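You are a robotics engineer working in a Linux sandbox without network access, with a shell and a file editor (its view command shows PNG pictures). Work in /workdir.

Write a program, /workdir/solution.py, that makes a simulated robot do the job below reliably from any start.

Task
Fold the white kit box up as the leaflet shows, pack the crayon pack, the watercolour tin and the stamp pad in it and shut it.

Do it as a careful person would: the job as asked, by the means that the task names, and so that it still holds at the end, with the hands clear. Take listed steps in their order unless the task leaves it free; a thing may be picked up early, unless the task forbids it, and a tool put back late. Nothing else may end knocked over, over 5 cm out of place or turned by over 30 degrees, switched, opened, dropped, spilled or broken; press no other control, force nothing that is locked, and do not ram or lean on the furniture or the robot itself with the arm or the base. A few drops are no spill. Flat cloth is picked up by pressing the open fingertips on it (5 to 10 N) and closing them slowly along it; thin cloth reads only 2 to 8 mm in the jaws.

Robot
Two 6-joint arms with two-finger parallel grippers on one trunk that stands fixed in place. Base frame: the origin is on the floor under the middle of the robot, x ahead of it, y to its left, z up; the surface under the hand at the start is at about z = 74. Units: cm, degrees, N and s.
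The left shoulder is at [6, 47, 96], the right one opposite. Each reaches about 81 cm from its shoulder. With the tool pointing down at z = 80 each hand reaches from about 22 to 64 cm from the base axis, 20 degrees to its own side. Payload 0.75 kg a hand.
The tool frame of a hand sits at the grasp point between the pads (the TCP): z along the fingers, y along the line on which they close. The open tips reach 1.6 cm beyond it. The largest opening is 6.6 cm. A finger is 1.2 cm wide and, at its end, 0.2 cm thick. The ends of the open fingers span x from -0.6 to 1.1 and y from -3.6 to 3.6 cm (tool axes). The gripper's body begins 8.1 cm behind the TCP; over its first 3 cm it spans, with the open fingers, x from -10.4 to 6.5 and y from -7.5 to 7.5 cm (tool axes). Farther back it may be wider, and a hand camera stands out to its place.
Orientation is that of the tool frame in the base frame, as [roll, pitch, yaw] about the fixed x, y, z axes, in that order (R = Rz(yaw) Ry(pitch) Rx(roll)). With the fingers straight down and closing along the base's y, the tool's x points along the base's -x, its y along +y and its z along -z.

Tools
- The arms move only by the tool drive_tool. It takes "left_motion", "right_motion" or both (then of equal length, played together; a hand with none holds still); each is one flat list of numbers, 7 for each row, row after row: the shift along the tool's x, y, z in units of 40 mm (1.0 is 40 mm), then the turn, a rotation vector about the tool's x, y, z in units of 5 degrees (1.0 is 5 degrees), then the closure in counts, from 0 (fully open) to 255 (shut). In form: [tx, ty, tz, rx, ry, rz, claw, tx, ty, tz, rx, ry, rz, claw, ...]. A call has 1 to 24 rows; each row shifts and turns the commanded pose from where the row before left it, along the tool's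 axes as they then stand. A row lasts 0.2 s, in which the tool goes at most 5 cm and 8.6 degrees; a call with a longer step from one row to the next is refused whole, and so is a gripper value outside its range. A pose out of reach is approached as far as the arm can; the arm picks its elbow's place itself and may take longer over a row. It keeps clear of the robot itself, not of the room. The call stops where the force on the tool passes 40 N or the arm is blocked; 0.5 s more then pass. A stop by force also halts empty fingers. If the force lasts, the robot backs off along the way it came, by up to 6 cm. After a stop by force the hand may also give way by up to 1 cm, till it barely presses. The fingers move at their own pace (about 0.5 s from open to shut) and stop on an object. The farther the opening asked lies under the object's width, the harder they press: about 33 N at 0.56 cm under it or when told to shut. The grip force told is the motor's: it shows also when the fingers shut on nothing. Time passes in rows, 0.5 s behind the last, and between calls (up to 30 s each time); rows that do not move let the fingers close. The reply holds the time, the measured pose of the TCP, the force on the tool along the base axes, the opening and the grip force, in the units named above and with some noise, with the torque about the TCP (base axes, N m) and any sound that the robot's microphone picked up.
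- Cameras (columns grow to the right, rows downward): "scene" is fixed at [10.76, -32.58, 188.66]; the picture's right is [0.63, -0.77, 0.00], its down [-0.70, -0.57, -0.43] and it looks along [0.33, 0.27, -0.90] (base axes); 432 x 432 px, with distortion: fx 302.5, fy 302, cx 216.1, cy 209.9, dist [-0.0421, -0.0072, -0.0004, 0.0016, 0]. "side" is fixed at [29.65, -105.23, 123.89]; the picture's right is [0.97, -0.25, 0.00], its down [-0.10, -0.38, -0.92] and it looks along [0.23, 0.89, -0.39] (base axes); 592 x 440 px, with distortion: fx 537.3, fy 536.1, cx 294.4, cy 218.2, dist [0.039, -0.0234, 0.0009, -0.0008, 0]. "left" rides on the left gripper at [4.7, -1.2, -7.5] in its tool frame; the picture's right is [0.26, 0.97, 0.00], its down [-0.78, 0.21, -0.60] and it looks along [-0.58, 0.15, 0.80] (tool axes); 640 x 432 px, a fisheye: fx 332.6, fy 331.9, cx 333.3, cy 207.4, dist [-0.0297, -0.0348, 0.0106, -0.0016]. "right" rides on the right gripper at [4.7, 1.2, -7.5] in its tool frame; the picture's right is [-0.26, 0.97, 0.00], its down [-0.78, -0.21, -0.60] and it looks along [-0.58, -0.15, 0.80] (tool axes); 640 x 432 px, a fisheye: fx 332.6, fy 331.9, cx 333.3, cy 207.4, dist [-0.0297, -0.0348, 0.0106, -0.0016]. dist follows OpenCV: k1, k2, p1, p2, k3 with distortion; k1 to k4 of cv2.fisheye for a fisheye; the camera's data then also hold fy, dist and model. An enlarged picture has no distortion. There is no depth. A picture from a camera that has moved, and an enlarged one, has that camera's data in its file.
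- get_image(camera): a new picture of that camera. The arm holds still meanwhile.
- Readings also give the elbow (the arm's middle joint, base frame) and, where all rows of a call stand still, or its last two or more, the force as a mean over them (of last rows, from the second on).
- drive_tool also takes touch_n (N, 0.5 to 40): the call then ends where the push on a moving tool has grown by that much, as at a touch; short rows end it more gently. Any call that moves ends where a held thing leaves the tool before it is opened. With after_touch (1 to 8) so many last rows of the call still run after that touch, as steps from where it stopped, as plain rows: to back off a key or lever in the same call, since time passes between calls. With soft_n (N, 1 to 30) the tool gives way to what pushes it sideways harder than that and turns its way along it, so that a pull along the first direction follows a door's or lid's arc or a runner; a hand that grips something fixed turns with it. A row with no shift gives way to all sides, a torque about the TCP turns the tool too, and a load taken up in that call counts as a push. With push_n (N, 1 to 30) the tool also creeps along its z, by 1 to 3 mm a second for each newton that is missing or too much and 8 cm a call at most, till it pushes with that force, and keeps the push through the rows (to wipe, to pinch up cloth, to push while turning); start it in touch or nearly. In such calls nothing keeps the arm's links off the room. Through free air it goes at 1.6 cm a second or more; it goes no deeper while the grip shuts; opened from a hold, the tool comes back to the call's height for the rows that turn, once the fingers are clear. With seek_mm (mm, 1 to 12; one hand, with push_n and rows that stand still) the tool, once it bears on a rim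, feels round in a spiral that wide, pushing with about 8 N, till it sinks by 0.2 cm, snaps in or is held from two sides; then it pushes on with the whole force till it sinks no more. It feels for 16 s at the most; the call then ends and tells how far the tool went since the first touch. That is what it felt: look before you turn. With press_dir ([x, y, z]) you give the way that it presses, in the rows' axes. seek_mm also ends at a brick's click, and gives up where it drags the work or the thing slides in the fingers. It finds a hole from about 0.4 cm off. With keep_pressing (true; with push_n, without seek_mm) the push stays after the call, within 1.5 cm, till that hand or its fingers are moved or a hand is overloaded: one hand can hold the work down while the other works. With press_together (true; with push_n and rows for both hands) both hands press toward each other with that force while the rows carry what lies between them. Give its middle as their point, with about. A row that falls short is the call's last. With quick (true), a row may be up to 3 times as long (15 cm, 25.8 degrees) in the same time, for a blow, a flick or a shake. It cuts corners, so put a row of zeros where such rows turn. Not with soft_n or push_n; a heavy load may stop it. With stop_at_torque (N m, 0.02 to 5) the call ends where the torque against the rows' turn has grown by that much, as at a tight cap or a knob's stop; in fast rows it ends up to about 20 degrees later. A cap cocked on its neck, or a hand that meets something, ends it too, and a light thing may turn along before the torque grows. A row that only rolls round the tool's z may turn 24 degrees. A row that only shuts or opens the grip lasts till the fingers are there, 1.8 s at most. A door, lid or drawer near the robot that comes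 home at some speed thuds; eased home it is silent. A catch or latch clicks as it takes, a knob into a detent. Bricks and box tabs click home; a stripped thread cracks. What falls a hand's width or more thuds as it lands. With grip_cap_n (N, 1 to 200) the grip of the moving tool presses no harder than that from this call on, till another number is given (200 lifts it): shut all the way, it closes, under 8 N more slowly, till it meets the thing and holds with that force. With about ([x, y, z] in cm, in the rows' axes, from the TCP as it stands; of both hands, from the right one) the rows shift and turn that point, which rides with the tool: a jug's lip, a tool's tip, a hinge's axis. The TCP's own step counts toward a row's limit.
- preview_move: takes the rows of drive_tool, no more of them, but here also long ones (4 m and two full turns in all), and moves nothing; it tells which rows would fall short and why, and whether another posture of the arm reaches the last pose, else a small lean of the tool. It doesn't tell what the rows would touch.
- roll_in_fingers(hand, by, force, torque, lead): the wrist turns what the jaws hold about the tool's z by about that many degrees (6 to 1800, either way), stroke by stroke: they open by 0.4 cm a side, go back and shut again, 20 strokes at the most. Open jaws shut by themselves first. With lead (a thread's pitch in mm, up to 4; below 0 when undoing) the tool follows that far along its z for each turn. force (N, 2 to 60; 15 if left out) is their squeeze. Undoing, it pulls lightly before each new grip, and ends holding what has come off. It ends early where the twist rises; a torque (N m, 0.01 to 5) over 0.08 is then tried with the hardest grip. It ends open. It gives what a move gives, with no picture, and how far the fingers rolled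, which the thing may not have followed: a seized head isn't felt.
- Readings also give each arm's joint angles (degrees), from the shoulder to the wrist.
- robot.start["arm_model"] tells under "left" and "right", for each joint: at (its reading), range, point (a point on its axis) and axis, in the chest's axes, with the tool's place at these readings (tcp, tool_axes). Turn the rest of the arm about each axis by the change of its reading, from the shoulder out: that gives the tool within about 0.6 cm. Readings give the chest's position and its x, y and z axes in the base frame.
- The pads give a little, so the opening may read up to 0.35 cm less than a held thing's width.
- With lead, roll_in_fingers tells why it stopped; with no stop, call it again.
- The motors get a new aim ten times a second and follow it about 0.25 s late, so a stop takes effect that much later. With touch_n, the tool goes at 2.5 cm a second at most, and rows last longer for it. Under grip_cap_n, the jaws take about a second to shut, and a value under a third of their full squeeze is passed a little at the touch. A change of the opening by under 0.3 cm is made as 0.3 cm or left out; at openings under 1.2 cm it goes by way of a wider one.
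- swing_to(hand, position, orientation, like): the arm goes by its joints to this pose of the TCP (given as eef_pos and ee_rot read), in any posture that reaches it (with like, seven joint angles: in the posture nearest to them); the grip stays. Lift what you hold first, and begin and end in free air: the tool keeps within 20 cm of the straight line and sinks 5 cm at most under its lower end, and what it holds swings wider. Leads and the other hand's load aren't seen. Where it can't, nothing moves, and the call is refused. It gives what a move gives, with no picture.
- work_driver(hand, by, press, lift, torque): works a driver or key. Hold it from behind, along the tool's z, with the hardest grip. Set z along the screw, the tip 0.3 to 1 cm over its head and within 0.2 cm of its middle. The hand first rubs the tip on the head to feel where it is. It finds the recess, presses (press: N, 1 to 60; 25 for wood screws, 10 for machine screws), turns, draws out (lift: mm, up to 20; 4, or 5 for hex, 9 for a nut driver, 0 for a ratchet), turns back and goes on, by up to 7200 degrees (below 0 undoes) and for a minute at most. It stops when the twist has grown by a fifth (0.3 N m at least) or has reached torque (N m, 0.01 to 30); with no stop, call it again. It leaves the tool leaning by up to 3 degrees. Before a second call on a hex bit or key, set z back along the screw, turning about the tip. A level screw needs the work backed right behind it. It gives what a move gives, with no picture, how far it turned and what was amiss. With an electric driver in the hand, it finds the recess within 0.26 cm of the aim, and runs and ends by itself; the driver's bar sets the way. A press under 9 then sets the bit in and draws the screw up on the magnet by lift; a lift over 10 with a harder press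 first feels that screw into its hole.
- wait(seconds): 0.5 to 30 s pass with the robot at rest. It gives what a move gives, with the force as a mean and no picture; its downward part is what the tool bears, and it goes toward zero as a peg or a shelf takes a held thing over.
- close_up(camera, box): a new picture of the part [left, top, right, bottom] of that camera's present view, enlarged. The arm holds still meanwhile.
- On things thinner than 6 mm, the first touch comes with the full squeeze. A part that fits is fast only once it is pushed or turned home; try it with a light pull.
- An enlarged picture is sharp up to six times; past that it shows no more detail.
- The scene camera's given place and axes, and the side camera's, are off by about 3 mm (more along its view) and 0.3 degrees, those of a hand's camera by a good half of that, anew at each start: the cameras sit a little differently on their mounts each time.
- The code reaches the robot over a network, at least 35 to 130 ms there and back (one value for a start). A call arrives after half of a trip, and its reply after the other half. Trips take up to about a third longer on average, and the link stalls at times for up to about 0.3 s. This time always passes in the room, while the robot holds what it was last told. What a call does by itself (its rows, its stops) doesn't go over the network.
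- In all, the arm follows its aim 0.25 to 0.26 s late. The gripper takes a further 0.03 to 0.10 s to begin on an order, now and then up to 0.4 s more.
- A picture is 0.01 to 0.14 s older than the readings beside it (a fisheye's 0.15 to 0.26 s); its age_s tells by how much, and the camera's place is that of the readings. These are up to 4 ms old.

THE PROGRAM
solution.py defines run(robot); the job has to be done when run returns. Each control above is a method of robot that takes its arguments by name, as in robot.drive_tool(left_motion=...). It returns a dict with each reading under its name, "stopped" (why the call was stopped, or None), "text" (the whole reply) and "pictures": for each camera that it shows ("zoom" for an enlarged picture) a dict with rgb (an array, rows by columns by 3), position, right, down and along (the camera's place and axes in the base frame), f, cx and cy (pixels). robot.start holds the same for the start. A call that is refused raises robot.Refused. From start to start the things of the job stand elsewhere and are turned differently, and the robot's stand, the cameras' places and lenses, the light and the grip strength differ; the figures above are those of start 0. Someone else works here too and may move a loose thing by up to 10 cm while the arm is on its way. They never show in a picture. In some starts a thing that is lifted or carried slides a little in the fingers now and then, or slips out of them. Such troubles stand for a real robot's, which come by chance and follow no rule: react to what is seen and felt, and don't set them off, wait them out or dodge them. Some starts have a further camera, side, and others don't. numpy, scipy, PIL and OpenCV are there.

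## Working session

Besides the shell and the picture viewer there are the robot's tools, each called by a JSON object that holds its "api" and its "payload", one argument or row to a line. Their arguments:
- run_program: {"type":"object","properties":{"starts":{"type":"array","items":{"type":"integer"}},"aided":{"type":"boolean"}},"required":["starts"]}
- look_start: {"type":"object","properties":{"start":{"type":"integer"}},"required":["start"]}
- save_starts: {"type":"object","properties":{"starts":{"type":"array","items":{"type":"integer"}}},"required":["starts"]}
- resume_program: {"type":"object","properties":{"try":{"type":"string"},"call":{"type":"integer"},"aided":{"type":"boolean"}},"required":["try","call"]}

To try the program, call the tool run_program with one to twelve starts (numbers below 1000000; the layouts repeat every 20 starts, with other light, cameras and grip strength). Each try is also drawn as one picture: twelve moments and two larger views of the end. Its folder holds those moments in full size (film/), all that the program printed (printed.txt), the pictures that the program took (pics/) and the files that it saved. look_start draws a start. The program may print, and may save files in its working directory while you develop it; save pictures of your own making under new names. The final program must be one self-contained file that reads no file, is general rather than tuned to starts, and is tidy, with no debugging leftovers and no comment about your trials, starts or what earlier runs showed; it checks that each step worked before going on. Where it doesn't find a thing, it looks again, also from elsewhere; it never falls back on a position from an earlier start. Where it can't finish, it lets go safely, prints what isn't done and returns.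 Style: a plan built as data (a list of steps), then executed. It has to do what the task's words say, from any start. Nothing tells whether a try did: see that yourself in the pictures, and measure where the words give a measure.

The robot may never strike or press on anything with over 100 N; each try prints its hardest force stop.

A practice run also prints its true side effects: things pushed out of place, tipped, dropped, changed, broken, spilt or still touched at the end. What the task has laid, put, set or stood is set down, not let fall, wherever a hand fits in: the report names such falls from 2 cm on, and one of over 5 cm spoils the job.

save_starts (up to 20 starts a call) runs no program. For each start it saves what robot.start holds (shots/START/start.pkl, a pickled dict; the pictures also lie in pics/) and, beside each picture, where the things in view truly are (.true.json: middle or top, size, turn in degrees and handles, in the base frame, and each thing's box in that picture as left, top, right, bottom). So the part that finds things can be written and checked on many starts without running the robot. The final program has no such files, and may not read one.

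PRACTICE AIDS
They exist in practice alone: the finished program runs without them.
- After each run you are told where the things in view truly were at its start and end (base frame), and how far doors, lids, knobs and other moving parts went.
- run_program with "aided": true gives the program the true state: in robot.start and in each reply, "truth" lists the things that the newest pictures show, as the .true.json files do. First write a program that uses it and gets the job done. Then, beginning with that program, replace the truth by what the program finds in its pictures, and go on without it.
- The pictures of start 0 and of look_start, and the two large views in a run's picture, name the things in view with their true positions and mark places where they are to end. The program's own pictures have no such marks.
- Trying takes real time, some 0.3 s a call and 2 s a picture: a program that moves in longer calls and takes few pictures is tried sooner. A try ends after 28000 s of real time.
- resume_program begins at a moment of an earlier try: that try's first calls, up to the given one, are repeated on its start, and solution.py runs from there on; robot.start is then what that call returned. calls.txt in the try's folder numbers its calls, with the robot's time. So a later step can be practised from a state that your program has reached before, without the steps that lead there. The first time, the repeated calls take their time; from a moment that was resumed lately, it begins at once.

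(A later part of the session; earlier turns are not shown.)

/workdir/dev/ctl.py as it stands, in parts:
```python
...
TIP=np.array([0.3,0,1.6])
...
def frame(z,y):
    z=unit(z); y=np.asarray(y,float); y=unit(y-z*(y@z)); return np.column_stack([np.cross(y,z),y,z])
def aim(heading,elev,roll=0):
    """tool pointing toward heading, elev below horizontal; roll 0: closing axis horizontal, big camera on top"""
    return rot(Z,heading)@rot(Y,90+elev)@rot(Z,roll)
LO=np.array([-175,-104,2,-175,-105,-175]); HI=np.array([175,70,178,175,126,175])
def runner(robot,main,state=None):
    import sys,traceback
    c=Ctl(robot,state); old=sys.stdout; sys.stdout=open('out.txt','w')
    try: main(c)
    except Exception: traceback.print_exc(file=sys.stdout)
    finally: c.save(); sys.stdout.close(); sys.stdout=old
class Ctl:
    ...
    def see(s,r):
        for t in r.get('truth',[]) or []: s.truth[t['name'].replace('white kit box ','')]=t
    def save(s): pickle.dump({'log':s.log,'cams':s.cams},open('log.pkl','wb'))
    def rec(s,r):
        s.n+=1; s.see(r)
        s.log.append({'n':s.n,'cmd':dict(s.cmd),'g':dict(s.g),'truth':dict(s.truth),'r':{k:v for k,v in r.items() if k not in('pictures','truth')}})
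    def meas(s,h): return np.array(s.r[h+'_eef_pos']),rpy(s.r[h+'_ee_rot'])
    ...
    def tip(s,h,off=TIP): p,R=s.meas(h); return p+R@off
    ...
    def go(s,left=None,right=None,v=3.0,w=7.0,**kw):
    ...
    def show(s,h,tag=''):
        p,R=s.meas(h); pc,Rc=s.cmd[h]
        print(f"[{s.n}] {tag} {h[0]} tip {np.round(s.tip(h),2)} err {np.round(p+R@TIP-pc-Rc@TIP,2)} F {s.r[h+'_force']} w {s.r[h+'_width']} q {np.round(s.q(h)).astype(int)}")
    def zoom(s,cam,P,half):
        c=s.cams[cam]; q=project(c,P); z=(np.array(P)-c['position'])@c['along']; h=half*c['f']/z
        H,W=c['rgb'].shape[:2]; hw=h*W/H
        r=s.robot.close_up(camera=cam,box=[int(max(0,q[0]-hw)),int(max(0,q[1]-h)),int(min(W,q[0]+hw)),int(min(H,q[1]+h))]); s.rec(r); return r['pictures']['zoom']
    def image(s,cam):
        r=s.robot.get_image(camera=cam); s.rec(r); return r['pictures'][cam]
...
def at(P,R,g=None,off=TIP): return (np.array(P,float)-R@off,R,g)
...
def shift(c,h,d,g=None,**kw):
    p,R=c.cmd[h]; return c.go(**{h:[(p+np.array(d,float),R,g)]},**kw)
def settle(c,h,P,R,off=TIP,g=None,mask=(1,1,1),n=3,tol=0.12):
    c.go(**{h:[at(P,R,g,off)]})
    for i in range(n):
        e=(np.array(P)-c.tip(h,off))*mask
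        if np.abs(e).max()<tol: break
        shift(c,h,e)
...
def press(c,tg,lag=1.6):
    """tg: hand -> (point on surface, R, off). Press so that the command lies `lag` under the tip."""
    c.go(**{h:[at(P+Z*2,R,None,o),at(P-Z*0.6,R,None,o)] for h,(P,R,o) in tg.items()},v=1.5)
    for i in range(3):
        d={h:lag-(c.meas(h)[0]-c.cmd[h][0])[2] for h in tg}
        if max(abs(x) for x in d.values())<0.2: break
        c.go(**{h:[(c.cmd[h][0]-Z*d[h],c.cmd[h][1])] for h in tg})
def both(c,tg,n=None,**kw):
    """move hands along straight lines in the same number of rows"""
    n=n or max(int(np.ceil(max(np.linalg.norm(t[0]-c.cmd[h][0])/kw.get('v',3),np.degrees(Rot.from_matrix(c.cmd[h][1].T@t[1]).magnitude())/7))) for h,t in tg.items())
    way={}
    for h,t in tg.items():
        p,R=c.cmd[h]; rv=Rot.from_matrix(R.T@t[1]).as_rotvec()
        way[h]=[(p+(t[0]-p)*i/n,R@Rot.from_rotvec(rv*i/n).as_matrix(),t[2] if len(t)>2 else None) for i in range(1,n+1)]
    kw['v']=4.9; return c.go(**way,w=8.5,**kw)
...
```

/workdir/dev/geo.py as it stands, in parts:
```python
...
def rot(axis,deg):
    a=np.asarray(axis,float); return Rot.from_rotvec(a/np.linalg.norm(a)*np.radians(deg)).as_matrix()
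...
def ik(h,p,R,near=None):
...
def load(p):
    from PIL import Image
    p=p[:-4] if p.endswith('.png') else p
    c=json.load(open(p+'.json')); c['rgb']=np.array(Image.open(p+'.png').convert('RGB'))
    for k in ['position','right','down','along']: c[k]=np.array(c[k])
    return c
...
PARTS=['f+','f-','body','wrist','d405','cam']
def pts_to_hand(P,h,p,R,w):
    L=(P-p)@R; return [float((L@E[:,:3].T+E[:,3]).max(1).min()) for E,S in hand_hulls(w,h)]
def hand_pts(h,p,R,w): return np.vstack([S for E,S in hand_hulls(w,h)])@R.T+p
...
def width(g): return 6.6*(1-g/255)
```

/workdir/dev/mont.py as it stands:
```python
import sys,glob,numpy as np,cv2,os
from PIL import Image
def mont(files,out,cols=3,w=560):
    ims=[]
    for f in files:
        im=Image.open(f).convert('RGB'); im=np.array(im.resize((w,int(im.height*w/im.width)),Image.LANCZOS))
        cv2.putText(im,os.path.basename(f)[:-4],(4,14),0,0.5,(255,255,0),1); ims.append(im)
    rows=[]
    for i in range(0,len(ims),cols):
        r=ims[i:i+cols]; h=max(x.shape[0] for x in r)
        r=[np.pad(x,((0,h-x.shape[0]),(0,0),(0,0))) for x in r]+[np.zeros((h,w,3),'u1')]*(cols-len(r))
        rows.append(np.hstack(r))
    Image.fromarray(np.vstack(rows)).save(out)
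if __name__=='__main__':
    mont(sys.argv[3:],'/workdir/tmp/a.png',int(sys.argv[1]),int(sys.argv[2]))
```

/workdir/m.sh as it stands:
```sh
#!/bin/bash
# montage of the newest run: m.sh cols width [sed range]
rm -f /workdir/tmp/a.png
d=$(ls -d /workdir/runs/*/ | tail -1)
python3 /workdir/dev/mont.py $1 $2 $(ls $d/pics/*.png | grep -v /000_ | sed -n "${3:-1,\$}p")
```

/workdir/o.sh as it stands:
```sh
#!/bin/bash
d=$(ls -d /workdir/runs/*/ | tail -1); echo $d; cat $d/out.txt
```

```bash
cd /workdir && python3 - <<'E'
import json,pickle,numpy as np
for s in range(20):
    t={x['name']:x for x in json.load(open(f'shots/{s}/pics/000_scene.true.json'))['things']}
    st=pickle.load(open(f'shots/{s}/start.pkl','rb'))
    b=t['white kit box']; print(s,b['centre'],(b['yaw']+360)%360-180,b.get('size'),list(st['pictures']),np.round(st['pictures']['scene']['position']),t.get('goods board',{}).get('centre'),t.get('goods board',{}).get('yaw'))
E
cat runs/023*/solution.py; cat runs/023*/out.txt | cut -c1-200
```

```text
0 [45.8, -2.5, 74.1] 6.0 [18.8, 16.3, 0.3] ['scene', 'right', 'left', 'side'] [ 11. -33. 189.] [42.1, 34.5, 74.3] -106.0
1 [45.2, -5.1, 74.1] -1.0 [18.8, 16.3, 0.3] ['scene', 'right', 'left', 'side'] [  4. -46. 217.] [45.2, 33.6, 74.3] -101.0
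2 [41.7, -4.0, 74.1] -20.0 [18.8, 16.3, 0.3] ['scene', 'right', 'left', 'side'] [  4.  19. 220.] [44.1, 33.6, 74.3] -80.0
3 [42.9, -4.2, 74.1] 23.0 [18.8, 16.3, 0.3] ['scene', 'right', 'left', 'side'] [ 10.  -9. 190.] [46.1, 34.2, 74.3] -88.0
4 [39.1, -1.5, 74.1] 21.0 [18.8, 16.3, 0.3] ['scene', 'right', 'left', 'side'] [ 11.   0. 192.] [45.7, 32.1, 74.3] -103.0
5 [38.8, -3.5, 74.1] -22.0 [18.8, 16.3, 0.3] ['scene', 'right', 'left', 'side'] [ 26. -42. 184.] [48.2, 31.4, 74.3] -86.0
6 [40.8, -1.6, 74.1] -12.0 [18.8, 16.3, 0.3] ['scene', 'right', 'left', 'side'] [ 21. -13. 192.] [41.4, 34.2, 74.3] -96.0
7 [43.8, -3.2, 74.1] -16.0 [18.8, 16.3, 0.3] ['scene', 'right', 'left', 'side'] [ 51.   0. 188.] None None
8 [39.3, -1.2, 74.1] 12.0 [18.8, 16.3, 0.3] ['scene', 'right', 'left', 'side'] [ 11.   8. 187.] None None
9 [44.3, -3.9, 74.1] -28.0 [18.8, 16.3, 0.3] ['scene', 'right', 'left', 'side'] [ 45. -18. 192.] [50.4, 31.0, 74.3] -88.0
10 [44.8, -3.3, 74.1] -29.0 [18.8, 16.3, 0.3] ['scene', 'right', 'left', 'side'] [ 16. -31. 187.] [41.5, 33.2, 74.3] -88.0
11 [38.8, -0.7, 74.1] 1.0 [18.8, 16.3, 0.3] ['scene', 'right', 'left', 'side'] [ 16. -24. 191.] [42.6, 33.8, 74.3] -109.0
12 [37.9, -1.3, 74.1] -6.0 [18.8, 16.3, 0.3] ['scene', 'right', 'left', 'side'] [ 44. -30. 191.] [43.7, 32.9, 74.3] -77.0
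13 [39.9, -0.3, 74.1] 28.0 [18.8, 16.3, 0.3] ['scene', 'right', 'left', 'side'] [ -1.   6. 221.] None None
14 [44.5, 0.6, 74.1] -6.0 [18.8, 16.3, 0.3] ['scene', 'right', 'left', 'side'] [ 14. -36. 187.] [42.8, 31.6, 74.3] -88.0
15 [39.2, -3.2, 74.1] 26.0 [18.8, 16.3, 0.3] ['scene', 'right', 'left', 'side'] [  2. -24. 220.] [45.6, 35.8, 74.3] -95.0
16 [43.1, -2.4, 74.1] -21.0 [18.8, 16.3, 0.3] ['scene', 'right', 'left', 'side'] [ 18. -17. 191.] [44.1, 33.4, 74.3] -113.0
17 [42.6, -4.6, 74.1] 3.0 [18.8, 16.3, 0.3] ['scene', 'right', 'left', 'side'] [ 24. -14. 193.] [44.0, 33.5, 74.3] -75.0
18 [40.2, 1.8, 74.1] 7.0 [18.8, 16.3, 0.3] ['scene', 'right', 'left', 'side'] [ 18. -27. 190.] None None
19 [49.6, -1.4, 74.1] -5.0 [18.8, 16.3, 0.3] ['scene', 'right', 'left', 'side'] [ 22. -44. 187.] [43.7, 32.5, 74.3] -94.0
import sys; sys.path.insert(0,'/workdir/dev')
from ctl import *
def run(robot): runner(robot,main)
def main(c):
    W=Box(c); th=W.th
    RR=aim(75,48)
    c.go(right=[at(W(-3,-2,12),RR,255),at(W(-6,1,1.5),RR,255)])
    land(c,'right',extra=1.0); c.show('right')
    for roll in(90,-90):
        RL=aim(-105,45,roll)
        if RL[0,0]<0: break
    off=np.array([0.3,3.3*np.sign(-RL[2,1]),1.6]); print(roll,off)
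    def sh(t=''): print(c.n,t,W.loc(c.tip('left',off)),np.round(c.tip('left',off),1),c.r['left_force'])
    c.go(left=[at([28,22,96],RL,0,off),at([23,9.5,79],RL,0,off)]); sh()
    settle(c,'left',np.array([22.9,9.0,73.2]),RL,off); sh()
    c.image('left'); c.zoom('side',W(-12,8,2),8)
    shift(c,'left',[0,-3.2,0],v=0.5); sh()
    c.image('left'); c.zoom('side',W(-12,8,2),8); c.angles()
    for u,v,z in((-13,10.5,1),(-13,8.5,1.2),(-13,7,1.5),(-12.6,6.5,2.7)):
        c.go(left=[at(W(u,v,z),RL,0,off)],v=0.5); sh()
        c.zoom('side',W(-12,8,2),8); c.angles()
    c.image('left')
  land right [2.78 2.44 2.09 1.73 1.4  1.08 1.06 1.06] [-4.7, -6.1, 10.1]
[9]  r tip [33.61 -1.81 75.05] err [0.47 0.91 2.3 ] F [-6.6, -9.2, 18.6] w 0.0 q [  52   38  110  123   18 -141]
-90 [0.3 3.3 1.6]
10  [-10.8   16.3    5.09] [23.2  9.8 79.1] [-2.3, 4.7, 3.1]
14  [-11.37  15.4   -0.68] [23.   8.8 73.3] [-2.0, 4.0, 12.3]
17  [-12.77  13.23  -1.02] [22.4  6.3 73. ] [-8.6, 15.9, 15.0]
[19] 21.2  [39.5, -0.7, 74.1] -159.0 0 {'Nfront ear': 5.3}
20  [-12.64  11.28  -0.18] [23.3  4.5 73.8] [-1.6, 3.0, -1.1]
[21] 23.6  [39.5, -0.7, 74.1] -159.0 0 {'Nfront ear': 30.0}
22  [-12.67   9.13   0.79] [24.   2.5 74.8] [-4.3, 9.5, 3.5]
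[23] 25.4  [39.5, -0.7, 74.1] -159.0 0 {'Nfront ear': 55.6}
  CLOSE 24 (0.3, 'f-', 'body')
24  [-12.72   8.02   0.68] [24.3  1.4 74.7] [-6.2, 13.5, 2.6]
[25] 27.0  [39.8, -0.5, 74.1] -155.0 0 {'Nfront ear': 62.8, 'Nside': 3.6}
  CLOSE 26 (0.2, 'f-', 'body')
26  [-12.7    7.89   0.85] [24.4  1.3 74.9] [-6.9, 10.9, -2.6]
[27] 28.4  [39.9, -0.4, 74.1] -155.0 0 {'Nfront ear': 65.7, 'Nside': 6.3}
```

```bash
cd /workdir && python3 - <<'E'
import json,glob,numpy as np,sys
sys.path.insert(0,'dev'); from geo import *
acc={}
for s in range(20):
    T={}
    for f in glob.glob(f'shots/{s}/pics/*.true.json'):
        T.update({x['name'].replace('white kit box ',''):x for x in json.load(open(f))['things']})
    b=T['white kit box']; o=np.array(b['centre'],float); 
    d=np.array(T['left side']['centre'])-T['right side']['centre'] if 'left side' in T and 'right side' in T else None
    th=np.degrees(np.arctan2(d[1],d[0])) if d is not None else b['yaw']+180
    B=rot(Z,th)
    for k,x in T.items():
        if 'now' in x or k=='inside':
            for f in('centre','pivot','top'):
                if f in x: acc.setdefault((k,f),[]).append((np.array(x[f])-o)@B)
            if 'handles' in x: acc.setdefault((k,'h'),[]).append((np.array(x['handles'][0])-o)@B)
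for k in sorted(acc): print(k,len(acc[k]),np.round(np.mean(acc[k],0),2),np.round(np.std(acc[k],0),2))
E
```

```text
('back wall', 'centre') 20 [ 1.000e-02 -1.083e+01  0.000e+00] [0.05 0.04 0.  ]
('back wall', 'pivot') 20 [ 0.   -8.17  0.  ] [0.04 0.04 0.  ]
('front wall', 'centre') 20 [-1.000e-02  1.083e+01  0.000e+00] [0.05 0.04 0.  ]
('front wall', 'pivot') 20 [0.01 8.15 0.  ] [0.04 0.04 0.  ]
('inner wall', 'centre') 19 [-1.000e-02  1.674e+01  0.000e+00] [0.05 0.04 0.  ]
('inner wall', 'h') 19 [ 0.   18.56  0.  ] [0.06 0.04 0.  ]
('inner wall', 'pivot') 19 [1.000e-02 1.412e+01 0.000e+00] [0.05 0.03 0.  ]
('inside', 'top') 20 [-0.01 -0.17  0.2 ] [0.04 0.05 0.  ]
('left back ear', 'centre') 9 [ 12.04 -10.78   0.  ] [0.03 0.04 0.  ]
('left back ear', 'h') 9 [ 10.96 -13.04   0.  ] [0.04 0.06 0.  ]
('left back ear', 'pivot') 9 [12.1  -7.84  0.  ] [0.04 0.03 0.  ]
('left front ear', 'centre') 7 [12.04 10.76  0.  ] [0.05 0.03 0.  ]
('left front ear', 'h') 7 [10.97 13.04  0.  ] [0.05 0.02 0.  ]
('left front ear', 'pivot') 7 [12.12  7.82  0.  ] [0.03 0.04 0.  ]
('left side', 'centre') 18 [ 1.207e+01 -1.000e-02  0.000e+00] [0.04 0.03 0.  ]
('left side', 'pivot') 18 [9.4 0.  0. ] [0.05 0.04 0.  ]
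('lid', 'centre') 14 [ -0.   -21.14   0.  ] [0.07 0.03 0.  ]
('lid', 'pivot') 14 [  0.   -13.47   0.  ] [0.06 0.04 0.  ]
('right back ear', 'centre') 20 [-12.04 -10.76   0.  ] [0.06 0.04 0.  ]
('right back ear', 'h') 20 [-11.63 -13.04   0.  ] [0.05 0.05 0.  ]
('right back ear', 'pivot') 20 [-12.13  -7.82   0.  ] [0.05 0.05 0.  ]
('right front ear', 'centre') 20 [-12.05  10.75   0.  ] [0.04 0.07 0.  ]
('right front ear', 'h') 20 [-11.63  13.02   0.  ] [0.04 0.04 0.  ]
('right front ear', 'pivot') 20 [-12.12   7.82   0.  ] [0.06 0.05 0.  ]
('right lid wing', 'centre') 17 [-11.   -21.47   0.  ] [0.06 0.04 0.  ]
('right lid wing', 'h') 17 [-12.66 -22.72   0.  ] [0.08 0.05 0.  ]
('right lid wing', 'pivot') 17 [ -8.95 -21.15   0.  ] [0.07 0.04 0.  ]
('right side', 'centre') 20 [-12.06   0.     0.  ] [0.03 0.04 0.  ]
('right side', 'pivot') 20 [-9.4 -0.   0. ] [0.04 0.04 0.  ]
('wall top', 'centre') 20 [ 0.  13.8  0. ] [0.06 0.03 0.  ]
('wall top', 'pivot') 20 [-1.000e-02  1.346e+01  0.000e+00] [0.05 0.04 0.  ]
```

```bash
cd /workdir && cat > dev/box.py <<'E'
import numpy as np
from geo import *
def _sym(half): return [(u,v) for u,v in half]+[(-u,v) for u,v in half[::-1]]
EAR=[(9.65,7.82),(14.6,7.82),(14.6,11.7),(13.5,13.7),(9.65,13.7)]
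WING=[(8.95,-14.1),(11.6,-15.6),(13.55,-19.0),(13.55,-26.5),(8.95,-28.1)]
PAN={'base':(None,(0,0),(1,0),_sym([(9.4,-8.15),(9.4,8.15)])),
 'front':('base',(0,8.15),(1,0),_sym([(9.4,8.15),(9.4,13.46)])),
 'top':('front',(0,13.46),(1,0),_sym([(9.1,13.46),(9.1,14.12)])),
 'inner':('top',(0,14.12),(1,0),_sym([(9.1,14.12),(8.9,19.1)])),
 'back':('base',(0,-8.15),(-1,0),_sym([(9.3,-8.15),(9.3,-13.47)])),
 'lid':('back',(0,-13.47),(-1,0),_sym([(8.95,-13.47),(8.95,-28.75)])),
 'flap':('lid',(0,-28.75),(-1,0),_sym([(8.6,-28.75),(7.3,-33.4)]))}
for n,s in(('N',-1),('F',1)):
    PAN[n]=('base',(9.4*s,0),(0,-s),[(9.4*s,-7.85),(14.72*s,-7.85),(14.72*s,7.85),(9.4*s,7.85)])
    PAN[n+'f']=(n,(0,7.82),(1,0),[(u*s,v) for u,v in EAR])
    PAN[n+'b']=(n,(0,-7.82),(-1,0),[(u*s,-v) for u,v in EAR])
    PAN[n+'w']=('lid',(8.95*s,0),(0,-s),[(u*s,v) for u,v in WING])
TRUTH={'right side':('N',(-12.06,0),(-9.4,0)),'left side':('F',(12.06,0),(9.4,0)),'right front ear':('Nf',(-12.05,10.76),(-12.12,7.82)),'right back ear':('Nb',(-12.05,-10.76),(-12.12,-7.82)),
 'left front ear':('Ff',(12.05,10.76),(12.12,7.82)),'left back ear':('Fb',(12.05,-10.76),(12.12,-7.82)),'front wall':('front',(0,10.82),(0,8.15)),'wall top':('top',(0,13.8),(0,13.46)),
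 'inner wall':('inner',(0,16.74),(0,14.12)),'back wall':('back',(0,-10.82),(0,-8.15)),'lid':('lid',(0,-21.14),(0,-13.47)),'right lid wing':('Nw',(-11,-21.47),(-8.95,-21.15)),'left lid wing':('Fw',(11,-21.47),(8.95,-21.15))}
class M:
    """box state: o (middle of the base, mid thickness), B, angles"""
    def __init__(s,o,B,a=None): s.o=np.array(o,float); s.B=B; s.a=dict(a or {})
    @staticmethod
    def flat(x,y,th,**a): return M([x,y,74.14],rot(Z,th),a)
    def w(s,**a): return M(s.o,s.B,{**s.a,**a})
    @property
    def th(s): return np.degrees(np.arctan2(s.B[1,0],s.B[0,0]))
    def T(s,k):
        par,pv,ax,_=PAN[k]
        if par is None: return s.B,s.o
        R,t=s.T(par); H=rot([*ax,0],s.a.get(k,0)); pv=np.array([*pv,0.])
        return R@H,t+R@(pv-H@pv)
    def pt(s,k,u,v,z=0): R,t=s.T(k); return t+R@np.array([u,v,z],float)
    def __call__(s,u,v,z=0): return s.o+s.B@np.array([u,v,z],float)
    def d(s,u,v,z): return s.B@np.array([u,v,z],float)
    def loc(s,P,k='base'): R,t=s.T(k); return (np.array(P)-t)@R
    def poly(s,k): R,t=s.T(k); return np.array([[u,v,0] for u,v in PAN[k][3]])@R.T+t
    def cloud(s,k): R,t=s.T(k); return CLOUD[k]@R.T+t
    def moved(s,R,about,d=(0,0,0)): return M(about+R@(s.o-about)+d,R@s.B,s.a)
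    def __str__(s):
        return f"o {np.round(s.o,1)} th {s.th:.1f} up {np.round(np.degrees(np.arcsin(s.B[2,:2])))} "+' '.join(f'{k}={v:.0f}' for k,v in s.a.items() if abs(v)>0.9)
def _cloud(p,step=0.8):
    p=np.array(p,np.float32); out=[]
    for a,b in zip(p,np.roll(p,-1,0)): out+=list(a+(b-a)*np.linspace(0,1,int(np.linalg.norm(b-a)/step)+2)[:-1,None])
    for u in np.arange(p[:,0].min()+.7,p[:,0].max(),1.4):
        for v in np.arange(p[:,1].min()+.7,p[:,1].max(),1.4):
            if cv2.pointPolygonTest(p,(float(u),float(v)),False)>0: out.append((u,v))
    return np.array([[u,v,0] for u,v in out],float)
CLOUD={k:_cloud(v[3]) for k,v in PAN.items()}
def from_truth(truth,fresh):
    a={}
    for n,t in truth.items():
        if 'now' in t: a[TRUTH[n][0] if n in TRUTH else 'flap']=t['now']
    m=M([0,0,0],np.eye(3),a); A=[];Bp=[]
    def chain(k): return k=='base' or (any(TRUTH.get(n,[0])[0]==k for n in fresh) and chain(PAN[k][0]))
    for n in fresh:
        t=truth[n]
        if n=='white kit box' and 'centre' in t and t.get('size',[0,0,0])[2]<0.5: A.append(np.zeros(3)); Bp.append(t['centre'])
        if n in TRUTH:
            k,ce,pv=TRUTH[n]
            if chain(PAN[k][0]) and 'pivot' in t: A.append(m.pt(k,*pv)); Bp.append(t['pivot'])
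            if chain(k) and 'centre' in t: A.append(m.pt(k,*ce)); Bp.append(t['centre'])
    A=np.array(A);Bp=np.array(Bp,float)
    R=Rot.align_vectors(Bp-Bp.mean(0),A-A.mean(0))[0].as_matrix(); o=Bp.mean(0)-R@A.mean(0)
    res=np.abs(A@R.T+o-Bp).max()
    if res>0.25: print('  truth residual',res)
    return M(o,R,a)
def box_gap(m,h,p,R,g,skip=()):
    """smallest distance hand <-> panels"""
    best=(99,)
    for k in PAN:
        if k in skip: continue
        d=pts_to_hand(m.cloud(k),h,p,R,width(g)); best=min(best,(round(min(d),1),k,PARTS[int(np.argmin(d))]))
    return best
def room_gap(h,p,R,g,edge=24.3):
    P=hand_pts(h,p,R,width(g))
    def bx(lo,hi): return np.maximum(np.array(lo)-P,P-np.array(hi)).max(1).min()
    return min((round(bx([edge,-64,70],[110,55,74]),1),'table'),(round(bx([-40,-70,81.5],[18,70,83.3]),1),'platform'),(round(bx([64,-18,74],[90,20,85]),1),'tub'),(round(bx([63,-60,74],[90,-17,98]),1),'leaflet'))
E
python3 - <<'E'
import re
s=open('/workdir/dev/ctl.py').read()
s=s.replace("from geo import *","from geo import *\nfrom box import *")
s=s.replace("""        for t in r.get('truth',[]) or []: s.truth[t['name'].replace('white kit box ','')]=t
""","""        for t in r.get('truth',[]) or []: s.truth[t['name'].replace('white kit box ','')]=t
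        if r.get('truth'): s.fresh=[t['name'].replace('white kit box ','') for t in r['truth']]
    def look(s,tag='',cam='scene'):
        s.image(cam); m=from_truth(s.truth,s.fresh); print(f'[{s.n}] t{s.r["t"]}',tag,m); return m
""")
open('/workdir/dev/ctl.py','w').write(s)
E
cat > tmp/t1.py <<'E'
import sys; sys.path.insert(0,'/workdir/dev')
from ctl import *
# near-wall fold by the right hand: scan skew
def pinch(m,k,uv,out,skew,depth,cam):
    """tool in the panel's plane, pointing against 'out' (flat coords) turned by skew; tip at uv"""
    R,t=m.T(k); z=R@rot(Z,skew)@np.array([-out[0],-out[1],0.]); n=R[:,2]*cam
    F=frame(z,n); return at(m.pt(k,*uv),F,255)
for th in(10,25):
 for cx,cy in((42,-4),):
  for skew in(0,20,35,50):
   for cam in(1,-1):
    q=None; out=[]
    for a in(20,45,70,90,110,125,135):
        m=M.flat(cx,cy,th,N=a); p,R,g=pinch(m,'N',(-11.3,0),(-1,0),skew,3,cam); q=ik('right',p,R,q)
        if q is None: out.append('X'); continue
        ok=((q>LO)&(q<HI)).all()
        out.append(f"{a}:{'' if ok else '!'}{q[1]:.0f},{q[3]:.0f},{q[4]:.0f},{q[5]:.0f} r{room_gap('right',p,R,g)[0]:.0f}")
    print(th,skew,cam,' | '.join(out))
E
python3 tmp/t1.py
```

```text
10 0 1 20:51,-99,65,-112 r-1 | 45:38,-78,41,-139 r1 | 70:35,-27,38,165 r2 | 90:41,-0,56,137 r2 | 110:54,13,80,127 r2 | 125:69,21,103,127 r2 | X
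10 0 -1 20:51,-99,65,67 r-1 | 45:39,-77,41,40 r0 | 70:36,-27,38,-15 r2 | 90:42,-0,56,-43 r2 | 110:54,13,81,-53 r2 | 125:!70,21,104,-52 r2 | X
10 20 1 20:49,-133,65,-90 r-1 | 45:34,-131,30,-94 r1 | 70:30,-2,9,136 r2 | 90:35,26,36,110 r2 | 110:46,32,62,111 r2 | 125:57,35,81,116 r1 | 135:66,39,94,120 r1
10 20 -1 20:49,-132,65,89 r-1 | 45:34,-129,30,84 r1 | 70:31,-4,10,-42 r2 | 90:36,26,36,-69 r2 | 110:46,31,63,-68 r2 | 125:57,36,82,-64 r1 | 135:67,39,95,-58 r1
10 35 1 20:50,-160,72,-79 r-2 | 45:36,-173,39,-62 r0 | 70:32,-63,-16,-169 r2 | 90:35,-118,-32,-107 r2 | 110:44,-129,-55,-87 r2 | 125:53,-130,-71,-77 r1 | 135:60,-129,-82,-70 r-0
10 35 -1 20:50,-158,71,101 r-1 | 45:36,-172,38,117 r1 | 70:31,-64,-16,13 r2 | 90:35,-119,-32,75 r2 | 110:44,-129,-55,94 r2 | 125:53,-130,-72,104 r1 | 135:60,-129,-82,111 r1
10 50 1 20:53,174,78,-75 r-2 | 45:41,159,53,-48 r-1 | 70:37,124,38,-2 r-0 | 90:39,90,42,41 r1 | 110:45,73,55,71 r-0 | 125:52,67,67,87 r-1 | 135:57,66,75,96 r-2
10 50 -1 20:!52,175,78,106 r-2 | 45:40,160,53,132 r-0 | 70:!36,124,37,179 r2 | 90:38,90,41,-137 r2 | 110:45,72,55,-108 r2 | 125:52,67,67,-92 r1 | 135:57,66,75,-83 r-0
25 0 1 20:47,-127,65,-97 r-1 | 45:33,-109,31,-125 r1 | 70:31,-25,28,146 r2 | 90:39,-0,53,120 r2 | 110:53,8,83,113 r2 | 125:!72,14,110,114 r2 | X
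25 0 -1 20:48,-126,65,82 r-1 | 45:33,-107,31,54 r-0 | 70:32,-25,28,-34 r2 | 90:39,-0,54,-60 r2 | 110:54,9,83,-66 r2 | 125:!73,14,111,-65 r2 | X
25 20 1 20:48,-163,71,-83 r-2 | 45:32,-173,30,-74 r1 | 70:29,-134,-14,-111 r2 | 90:36,-152,-43,-89 r2 | 110:49,-153,-71,-80 r2 | 125:62,-151,-93,-73 r1 | 135:!74,-147,-109,-65 r1
25 20 -1 20:48,-162,71,97 r-1 | 45:32,-171,30,105 r1 | 70:29,-136,-14,72 r2 | 90:36,-152,-43,92 r2 | 110:49,-153,-72,101 r2 | 125:62,-151,-94,108 r1 | 135:!76,-147,-111,116 r1
25 35 1 20:50,169,76,-79 r-2 | 45:36,152,42,-52 r-0 | 70:32,88,27,21 r2 | 90:38,52,44,65 r2 | 110:48,42,67,86 r2 | 125:58,41,85,99 r1 | 135:67,43,97,107 r-0
25 35 -1 20:50,170,76,101 r-2 | 45:35,153,41,128 r1 | 70:32,88,27,-158 r2 | 90:37,52,45,-113 r2 | 110:48,42,68,-93 r2 | 125:59,42,85,-80 r1 | 135:67,43,97,-72 r1
25 50 1 20:53,143,77,-74 r-2 | 45:42,128,54,-41 r-2 | 70:39,95,45,8 r-0 | 90:42,70,53,45 r1 | 110:50,58,68,72 r-0 | 125:58,55,81,88 r-1 | 135:64,55,89,98 r-2
25 50 -1 20:52,144,77,106 r-2 | 45:41,129,54,139 r-0 | 70:38,95,45,-171 r2 | 90:42,70,53,-134 r2 | 110:50,58,68,-107 r2 | 125:58,55,81,-91 r1 | 135:64,55,90,-81 r-0
```

```bash
cd /workdir && cat >> dev/ctl.py <<'E'
def pinch(m,k,uv,out,g=255,skew=0,cam=1):
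    """tool in the panel's plane, pointing against 'out' (flat coords), tips at uv; y along cam*normal"""
    R,t=m.T(k); z=R@rot(Z,skew)@np.array([-out[0],-out[1],0.])
    return at(m.pt(k,*uv),frame(z,R[:,2]*cam),g)
def drag(c,G):
    RL=aim(-40,78); RR=aim(40,80); a=(0,15.5,0.15); b=(0,-29.5,0.15); W=c.look()
    both(c,{'left':at(W(*a)+Z*8,RL,255),'right':at(W(*b)+Z*8,RR,255)})
    press(c,{'left':(W(*a),RL,TIP),'right':(W(*b),RR,TIP)},lag=1.25)
    c.show('left'); c.show('right')
    for i in range(6):
        W=c.look()
        print('   ',[(np.round(W.loc(c.tip(h)),1),c.r[h+'_force']) for h in('left','right')])
        d={h:(G(*W.loc(c.tip(h)))-c.tip(h))*[1,1,0] for h in('left','right')}
        if max(np.linalg.norm(x) for x in d.values())<0.4: break
        both(c,{h:(c.cmd[h][0]+d[h],c.cmd[h][1]) for h in d},v=1.5)
    both(c,{h:(c.meas(h)[0]-Z*0.5,c.cmd[h][1]) for h in d})
    both(c,{h:(c.cmd[h][0]+Z*7,c.cmd[h][1]) for h in d}); return c.look('dragged')
E
cat > solution.py <<'E'
import sys; sys.path.insert(0,'/workdir/dev')
from ctl import *
def run(robot): runner(robot,main)
def main(c):
    W=drag(c,M.flat(36,-4,25))
    c.go(right=[at([30,-25,95],aim(30,50,90),0)])
    RL=aim(-100,55,-120); off=np.array([0.3,3.3,1.6])
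    def sh(t=''): print(c.n,t,np.round(c.tip('left',off),1),np.round(W.loc(c.tip('left',off)),1),c.r['left_force'],c.r['left_width'])
    E=W(-7.2,19.1,0); print('edge',E)
    c.go(left=[at([28,20,90],RL,0,off),at(E+[0,2,4],RL,0,off)]); sh()
    settle(c,'left',E+[0,1.5,1.5],RL,off,mask=(1,1,0)); sh()
    if not shift(c,'left',[0,0,72.5-c.tip('left',off)[2]],v=0.5,touch_n=8): return
    sh(); c.image('left')
    shift(c,'left',[0,-3.5,0],v=0.7); sh()
    c.image('left'); W=c.look()
    p,R=c.cmd['left']; t=p+R@off
    way=[]
    for f in np.linspace(0,1,7)[1:]:
        g=255*f; way.append(at(t+Z*6*f**.7+W.d(0,-1,0)*f,rot(W.d(1,0,0),-20*f)@RL,g,np.array([0.3,width(g)/2,1.6])))
    c.go(left=way+way[-1:]*2); sh('pinched')
    c.image('left'); c.zoom('side',W(-8,8,3),14); c.look()
E
python3 dev/dry.py 4
```

```text
dry ok
```

{"api": "run_program", "payload": {
  "starts": [4],
  "aided": true
}}

```text
start 4: the program ran to its end; ended at 28 s after 25 calls; force stops 0; side effects: none; picture: runs/032_start4/film.png
truly, at the start (base frame, cm): white kit box middle [39.1, -1.5, 74.1], turned -159.0 degrees; crayon pack middle [36.7, 34.2, 75.4], turned -100.0 degrees; white kit box inside top [39.1, -1.6, 74.3], turned -159.0 degrees; watercolour tin middle [45.7, 32.1, 75.4], turned -105.0 degrees; stamp pad middle [54.6, 29.9, 75.5], turned -99.0 degrees; white kit box right front ear middle [24.0, 4.3, 74.1], turned to -0.0 degrees (shut 90.0, open 0.0); white kit box right side middle [27.8, -5.8, 74.1], turned to 0.0 degrees (shut 90.0, open 0.0); white kit box front wall middle [35.2, 8.6, 74.1], turned to -0.0 degrees (shut 90.0, open 0.0); white kit box wall top middle [34.2, 11.4, 74.1], turned to -0.0 degrees (shut 90.0, open 0.0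); white kit box inner wall middle [33.1, 14.2, 74.1], turned to -0.0 degrees (shut 90.0, open 0.0); white kit box right back ear middle [31.6, -15.8, 74.1], turned to 0.0 degrees (shut 90.0, open 0.0); white kit box back wall middle [42.9, -11.6, 74.1], turned to -0.0 degrees (shut 90.0, open 0.0); white kit box left front ear middle [46.5, 12.9, 74.1], turned to -0.0 degrees (shut 90.0, open 0.0); white kit box left side middle [50.3, 2.8, 74.1], turned to 0.0 degrees (shut 90.0, open 0.0); goods board middle [45.7, 32.1, 74.3], turned -103.0 degrees; white kit box left back ear middle [54.2, -7.2, 74.1], turned to 0.0 degrees (shut 90.0, open 0.0)
truly, at the end (base frame, cm): white kit box middle [37.4, -6.2, 74.1], turned -153.0 degrees; crayon pack middle [36.7, 34.2, 75.4], turned -100.0 degrees; white kit box inside top [37.4, -6.3, 74.3], turned -153.0 degrees; watercolour tin middle [45.7, 32.1, 75.4], turned -105.0 degrees; stamp pad middle [54.6, 29.9, 75.5], turned -99.0 degrees; white kit box inner wall middle [29.9, 8.8, 74.2], turned to 0.1 degrees (shut 90.0, open 0.0); white kit box wall top middle [31.2, 6.2, 74.2], turned to 0.1 degrees (shut 90.0, open 0.0); white kit box right front ear middle [21.8, -1.9, 74.2], turned to -0.0 degrees (shut 90.0, open 0.0); white kit box front wall middle [32.5, 3.5, 74.2], turned to 0.6 degrees (shut 90.0, open 0.0); white kit box right side middle [26.6, -11.6, 74.2], turned to 0.0 degrees (shut 90.0, open 0.0); white kit box left front ear middle [43.3, 8.8, 74.2], turned to 0.0 degrees (shut 90.0, open 0.0); white kit box right back ear middle [31.4, -21.2, 74.2], turned to 0.3 degrees (shut 90.0, open 0.0); white kit box right lid wing middle [37.1, -30.3, 74.2], turned to 0.0 degrees (shut 90.0, open 0.0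); white kit box back wall middle [42.2, -15.9, 74.2], turned to 0.0 degrees (shut 90.0, open 0.0); white kit box lid middle [46.8, -25.1, 74.2], turned to -0.0 degrees (shut 90.0, open 0.0); white kit box left side middle [48.2, -0.8, 74.2], turned to 0.0 degrees (shut 90.0, open 0.0)
truly, parts that move: white kit box right front ear turns from 90 (shut) to 0 (open) degrees: -0 at the start, -0 to -0 on the way, -0 at the end; white kit box right side turns from 90 (shut) to 0 (open) degrees: 0 at the start, 0 to 0 on the way, 0 at the end; white kit box front wall turns from 90 (shut) to 0 (open) degrees: -0 at the start, -0 to 0.6 on the way, 0.6 at the end; white kit box wall top turns from 90 (shut) to 0 (open) degrees: -0 at the start, -0.2 to 0.1 on the way, 0.1 at the end; white kit box inner wall turns from 90 (shut) to 0 (open) degrees: -0 at the start, -0 to 0.2 on the way, 0.1 at the end; white kit box right back ear turns from 90 (shut) to 0 (open) degrees: 0 at the start, 0 to 0.3 on the way, 0.3 at the end; white kit box back wall turns from 90 (shut) to 0 (open) degrees: -0 at the start, -0 to -0 on the way, 0 at the end; white kit box left front ear turns from 90 (shut) to 0 (open) degrees: -0 at the start, -0 to -0 on the way, 0 at the end
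```

```bash
cd /workdir && ./o.sh; ./m.sh 2 560 | head -3; ls runs/032*/pics | grep png
```

```text
/workdir/runs/032_start4/
[1] t0.0  o [39.1 -1.5 74.1] th 20.9 up [ 0. -0.] 
[4]  l tip [33.86 12.94 74.4 ] err [ 0.31 -0.06  1.23] F [-7.6, 8.0, 22.6] w 0.0 q [ 52  31 109  -6  28  17]
[4]  r tip [ 49.97 -28.51  74.51] err [0.4  0.54 1.23] F [-4.4, -3.5, 13.4] w 0.0 q [ 21  36  98   7  35 -24]
[5] t6.3  o [39.2 -1.5 74.1] th 20.9 up [-0.  0.] 
    [(array([ 0.2, 15.4,  0.3]), [-7.6, 8.0, 22.6]), (array([  0.5, -29. ,   0.4]), [-4.4, -3.5, 13.4])]
[7] t7.9  o [37.5 -3.2 74.2] th 23.3 up [-0.  0.] 
    [(array([-0.2, 15.2,  0.3]), [5.0, 7.3, 13.6]), (array([  0.3, -29.1,   0.4]), [9.6, 2.6, 11.5])]
[9] t9.1  o [36.2 -4.1 74.2] th 25.0 up [-0. -0.] 
    [(array([-0.4, 15.1,  0.3]), [5.6, 8.7, 16.5]), (array([  0.3, -29.1,   0.3]), [10.6, 2.4, 11.2])]
[12] t11.4 dragged o [36.1 -3.9 74.2] th 24.7 up [-0.  0.] 
edge [21.59431068 10.40241311 74.20606353]
14  [22.1 12.7 78.2] [-5.8 21.   4. ] [-1.8, 2.9, 2.9] 6.59
16  [21.7 11.9 75.6] [-6.5 20.5  1.4] [-2.1, 5.4, 3.5] 6.59
17  [21.6 11.9 72.7] [-6.6 20.5 -1.5] [-2.5, 4.3, 4.4] 6.59
19  [21.6  8.5 72.5] [-7.9 17.4 -1.7] [-2.9, 5.5, 3.0] 6.59
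[21] t25.1  o [36.4 -4.6 74.2] th 25.7 up [-0.  0.] 
22 pinched [21.   9.4 75.2] [-7.8 19.3  1. ] [3.0, -4.1, -4.2] 0.0
[25] t27.7  o [37.4 -6.2 74.2] th 26.5 up [-0. -0.] 
000_left.png
000_right.png
000_scene.png
000_side.png
001_scene.png
006_scene.png
008_scene.png
010_scene.png
013_scene.png
020_left.png
023_left.png
024_scene.png
026_left.png
027_zoom.png
028_scene.png
```

```bash
cd /workdir && python3 dev/mont.py 2 560 runs/032*/pics/0{20,23,26}_left.png runs/032*/pics/027_zoom.png
```

```text
(no output)
```

View /workdir/tmp/a.png

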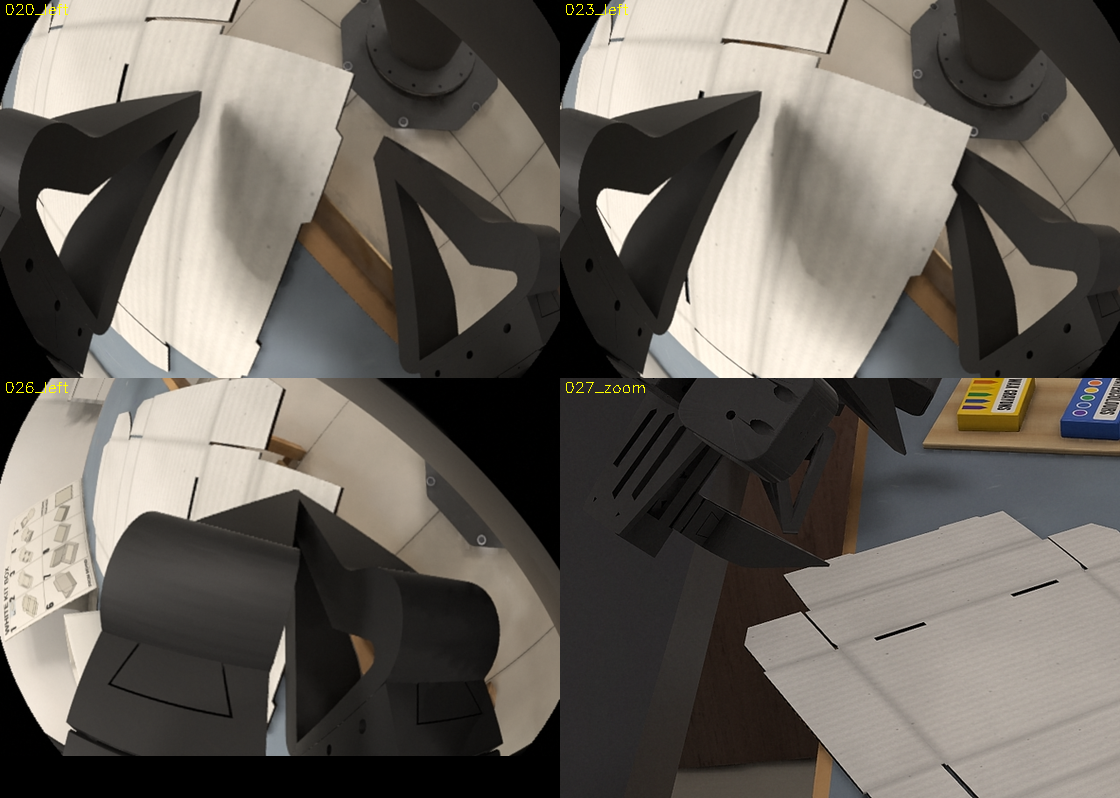

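```bash
cd /workdir && cat >> dev/ctl.py <<'E'
def lift(c,hands,up=7):
    both(c,{h:(c.meas(h)[0]-Z*0.5,c.cmd[h][1]) for h in hands})
    both(c,{h:(c.cmd[h][0]+Z*up,c.cmd[h][1]) for h in hands})
E
cat > solution.py <<'E'
import sys; sys.path.insert(0,'/workdir/dev')
from ctl import *
def run(robot): runner(robot,main,('/workdir/runs/032_start4',9))
def main(c):
    lift(c,['left']); W=c.look()
    RL=aim(-100,55,-120); off=np.array([0.3,3.3,1.6])
    def sh(t=''): print(c.n,t,np.round(c.tip('left',off),1),np.round(W.loc(c.tip('left',off)),1),c.r['left_force'],c.r['left_width'])
    E=W(-7.2,19.1,0); print('edge',E)
    c.go(left=[at([28,20,90],RL,0,off),at(E+[0,2,4],RL,0,off)]); sh()
    settle(c,'left',E+[0,1.5,1.5],RL,off,mask=(1,1,0)); sh()
    if not shift(c,'left',[0,0,72.5-c.tip('left',off)[2]],v=0.5,touch_n=8): return
    sh()
    shift(c,'left',[0,-3.0,0],v=0.7); sh()
    c.image('left'); c.look()
    shift(c,'left',[0,-1.2,2.5],v=0.7); sh()
    c.image('left'); c.zoom('side',W(-8,17,3),8); c.look()
    p,R=c.cmd['left']; t=p+R@off
    way=[]
    for f in np.linspace(0,1,7)[1:]:
        g=255*f; way.append(at(t+Z*4*f**.7+W.d(0,-1,0)*f,rot(W.d(1,0,0),-20*f)@RL,g,np.array([0.3,width(g)/2,1.6])))
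    c.go(left=way+way[-1:]*2); sh('pinched')
    c.image('left'); c.zoom('side',W(-8,8,3),14); c.look()
E
python3 dev/dry.py runs/032_start4 9
```

```text
  File "/workdir/solution.py", line 5, in main
AttributeError: 'Ctl' object has no attribute 'fresh'
```

{"api": "resume_program", "payload": {
  "try": "runs/032_start4",
  "call": 9,
  "aided": true
}}

```text
start 4: the program ran to its end; ended at 26 s after 18 calls; force stops 0; side effects: kit box inner is still touched; kit box flap is still touched; picture: runs/033_start4/film.png
truly, at the start (base frame, cm): white kit box middle [39.1, -1.5, 74.1], turned -159.0 degrees; crayon pack middle [36.7, 34.2, 75.4], turned -100.0 degrees; white kit box inside top [39.1, -1.6, 74.3], turned -159.0 degrees; watercolour tin middle [45.7, 32.1, 75.4], turned -105.0 degrees; stamp pad middle [54.6, 29.9, 75.5], turned -99.0 degrees; white kit box right front ear middle [24.0, 4.3, 74.1], turned to -0.0 degrees (shut 90.0, open 0.0); white kit box right side middle [27.8, -5.8, 74.1], turned to 0.0 degrees (shut 90.0, open 0.0); white kit box front wall middle [35.2, 8.6, 74.1], turned to -0.0 degrees (shut 90.0, open 0.0); white kit box wall top middle [34.2, 11.4, 74.1], turned to -0.0 degrees (shut 90.0, open 0.0); white kit box inner wall middle [33.1, 14.2, 74.1], turned to -0.0 degrees (shut 90.0, open 0.0); white kit box right back ear middle [31.6, -15.8, 74.1], turned to 0.0 degrees (shut 90.0, open 0.0); white kit box back wall middle [42.9, -11.6, 74.1], turned to -0.0 degrees (shut 90.0, open 0.0); white kit box left front ear middle [46.5, 12.9, 74.1], turned to -0.0 degrees (shut 90.0, open 0.0); white kit box left side middle [50.3, 2.8, 74.1], turned to 0.0 degrees (shut 90.0, open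 0.0); goods board middle [45.7, 32.1, 74.3], turned -103.0 degrees; white kit box left back ear middle [54.2, -7.2, 74.1], turned to 0.0 degrees (shut 90.0, open 0.0)
truly, at the end (base frame, cm): white kit box middle [36.1, -4.2, 75.7], turned -155.0 degrees; crayon pack middle [36.7, 34.2, 75.4], turned -100.0 degrees; white kit box inside top [36.2, -4.4, 75.8], turned -155.0 degrees; watercolour tin middle [45.7, 32.1, 75.4], turned -105.0 degrees; stamp pad middle [54.6, 29.9, 75.5], turned -99.0 degrees; white kit box lid flap middle [49.2, -32.2, 74.1], turned to 1.5 degrees (shut 90.0, open 0.0); white kit box inner wall middle [29.3, 10.4, 79.3], turned to 11.0 degrees (shut 90.0, open 0.0); white kit box right front ear middle [20.7, 0.4, 76.7], turned to 0.0 degrees (shut 90.0, open 0.0); white kit box lid middle [45.0, -23.3, 74.4], turned to 1.8 degrees (shut 90.0, open 0.0); white kit box wall top middle [30.3, 8.2, 77.7], turned to 10.0 degrees (shut 90.0, open 0.0); white kit box front wall middle [31.6, 5.5, 77.0], turned to 6.6 degrees (shut 90.0, open 0.0); white kit box left lid wing middle [55.1, -18.9, 74.3], turned to 0.0 degrees (shut 90.0, open 0.0); white kit box right lid wing middle [35.2, -28.2, 74.3], turned to 0.0 degrees (shut 90.0, open 0.0); white kit box right side middle [25.2, -9.3, 75.7], turned to 0.0 degrees (shut 90.0, open 0.0); white kit box back wall middle [40.7, -14.0, 74.7], turned to 2.3 degrees (shut 90.0, open 0.0); white kit box left front ear middle [42.5, 10.6, 76.7], turned to 0.0 degrees (shut 90.0, open 0.0)
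truly, parts that move: white kit box right front ear turns from 90 (shut) to 0 (open) degrees: -0 at the start, -0 to -0 on the way, 0 at the end; white kit box right side turns from 90 (shut) to 0 (open) degrees: 0 at the start, 0 to 0 on the way, 0 at the end; white kit box front wall turns from 90 (shut) to 0 (open) degrees: -0 at the start, -0 to 6.6 on the way, 6.6 at the end; white kit box wall top turns from 90 (shut) to 0 (open) degrees: -0 at the start, -0.2 to 10 on the way, 10 at the end; white kit box inner wall turns from 90 (shut) to 0 (open) degrees: -0 at the start, -0 to 11 on the way, 11 at the end; white kit box right back ear turns from 90 (shut) to 0 (open) degrees: 0 at the start, 0 to 0 on the way, 0 at the end; white kit box back wall turns from 90 (shut) to 0 (open) degrees: -0 at the start, -0 to 2.3 on the way, 2.3 at the end; white kit box left front ear turns from 90 (shut) to 0 (open) degrees: -0 at the start, -0 to -0 on the way, 0 at the end
```

```bash
cd /workdir && ./o.sh; d=$(ls -d runs/*/ | tail -1); python3 dev/mont.py 3 440 $(ls $d/pics/*.png | grep -v -e /000_ -e scene)
```

```text
/workdir/runs/033_start4/
[12] t11.5  o [36.1 -4.1 74.2] th 25.1 up [-0.  0.] 
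edge [21.49663564 10.11632281 74.1899593 ]
13  [21.7 12.4 78.4] [-6.1 21.1  4.2] [-1.5, 4.5, 3.7] 6.56
15  [21.5 11.6 75.8] [-6.6 20.4  1.6] [-2.9, 5.8, 3.9] 6.56
16  [21.5 11.4 72.5] [-6.6 20.3 -1.7] [-3.0, 3.7, 4.6] 6.56
17  [21.5  8.7 72.3] [-7.8 17.8 -1.9] [-3.0, 7.3, 2.5] 6.59
[19] t21.1  o [36.1 -4.2 74.2] th 25.2 up [0. 0.] 
20  [21.2  8.1 73.3] [-8.3 17.4 -0.9] [-0.2, 2.9, -5.3] 6.59
[23] t22.9  o [36.  -4.2 74.8] th 25.2 up [0. 3.] front=2 back=1 lid=2
24 pinched [21.3  7.8 76.5] [-8.3 17.   2.3] [3.9, -8.6, -0.6] 0.49
[27] t25.6  o [36.1 -4.2 75.7] th 25.0 up [0. 6.] front=7 top=10 inner=11 back=2 flap=2 lid=2
```

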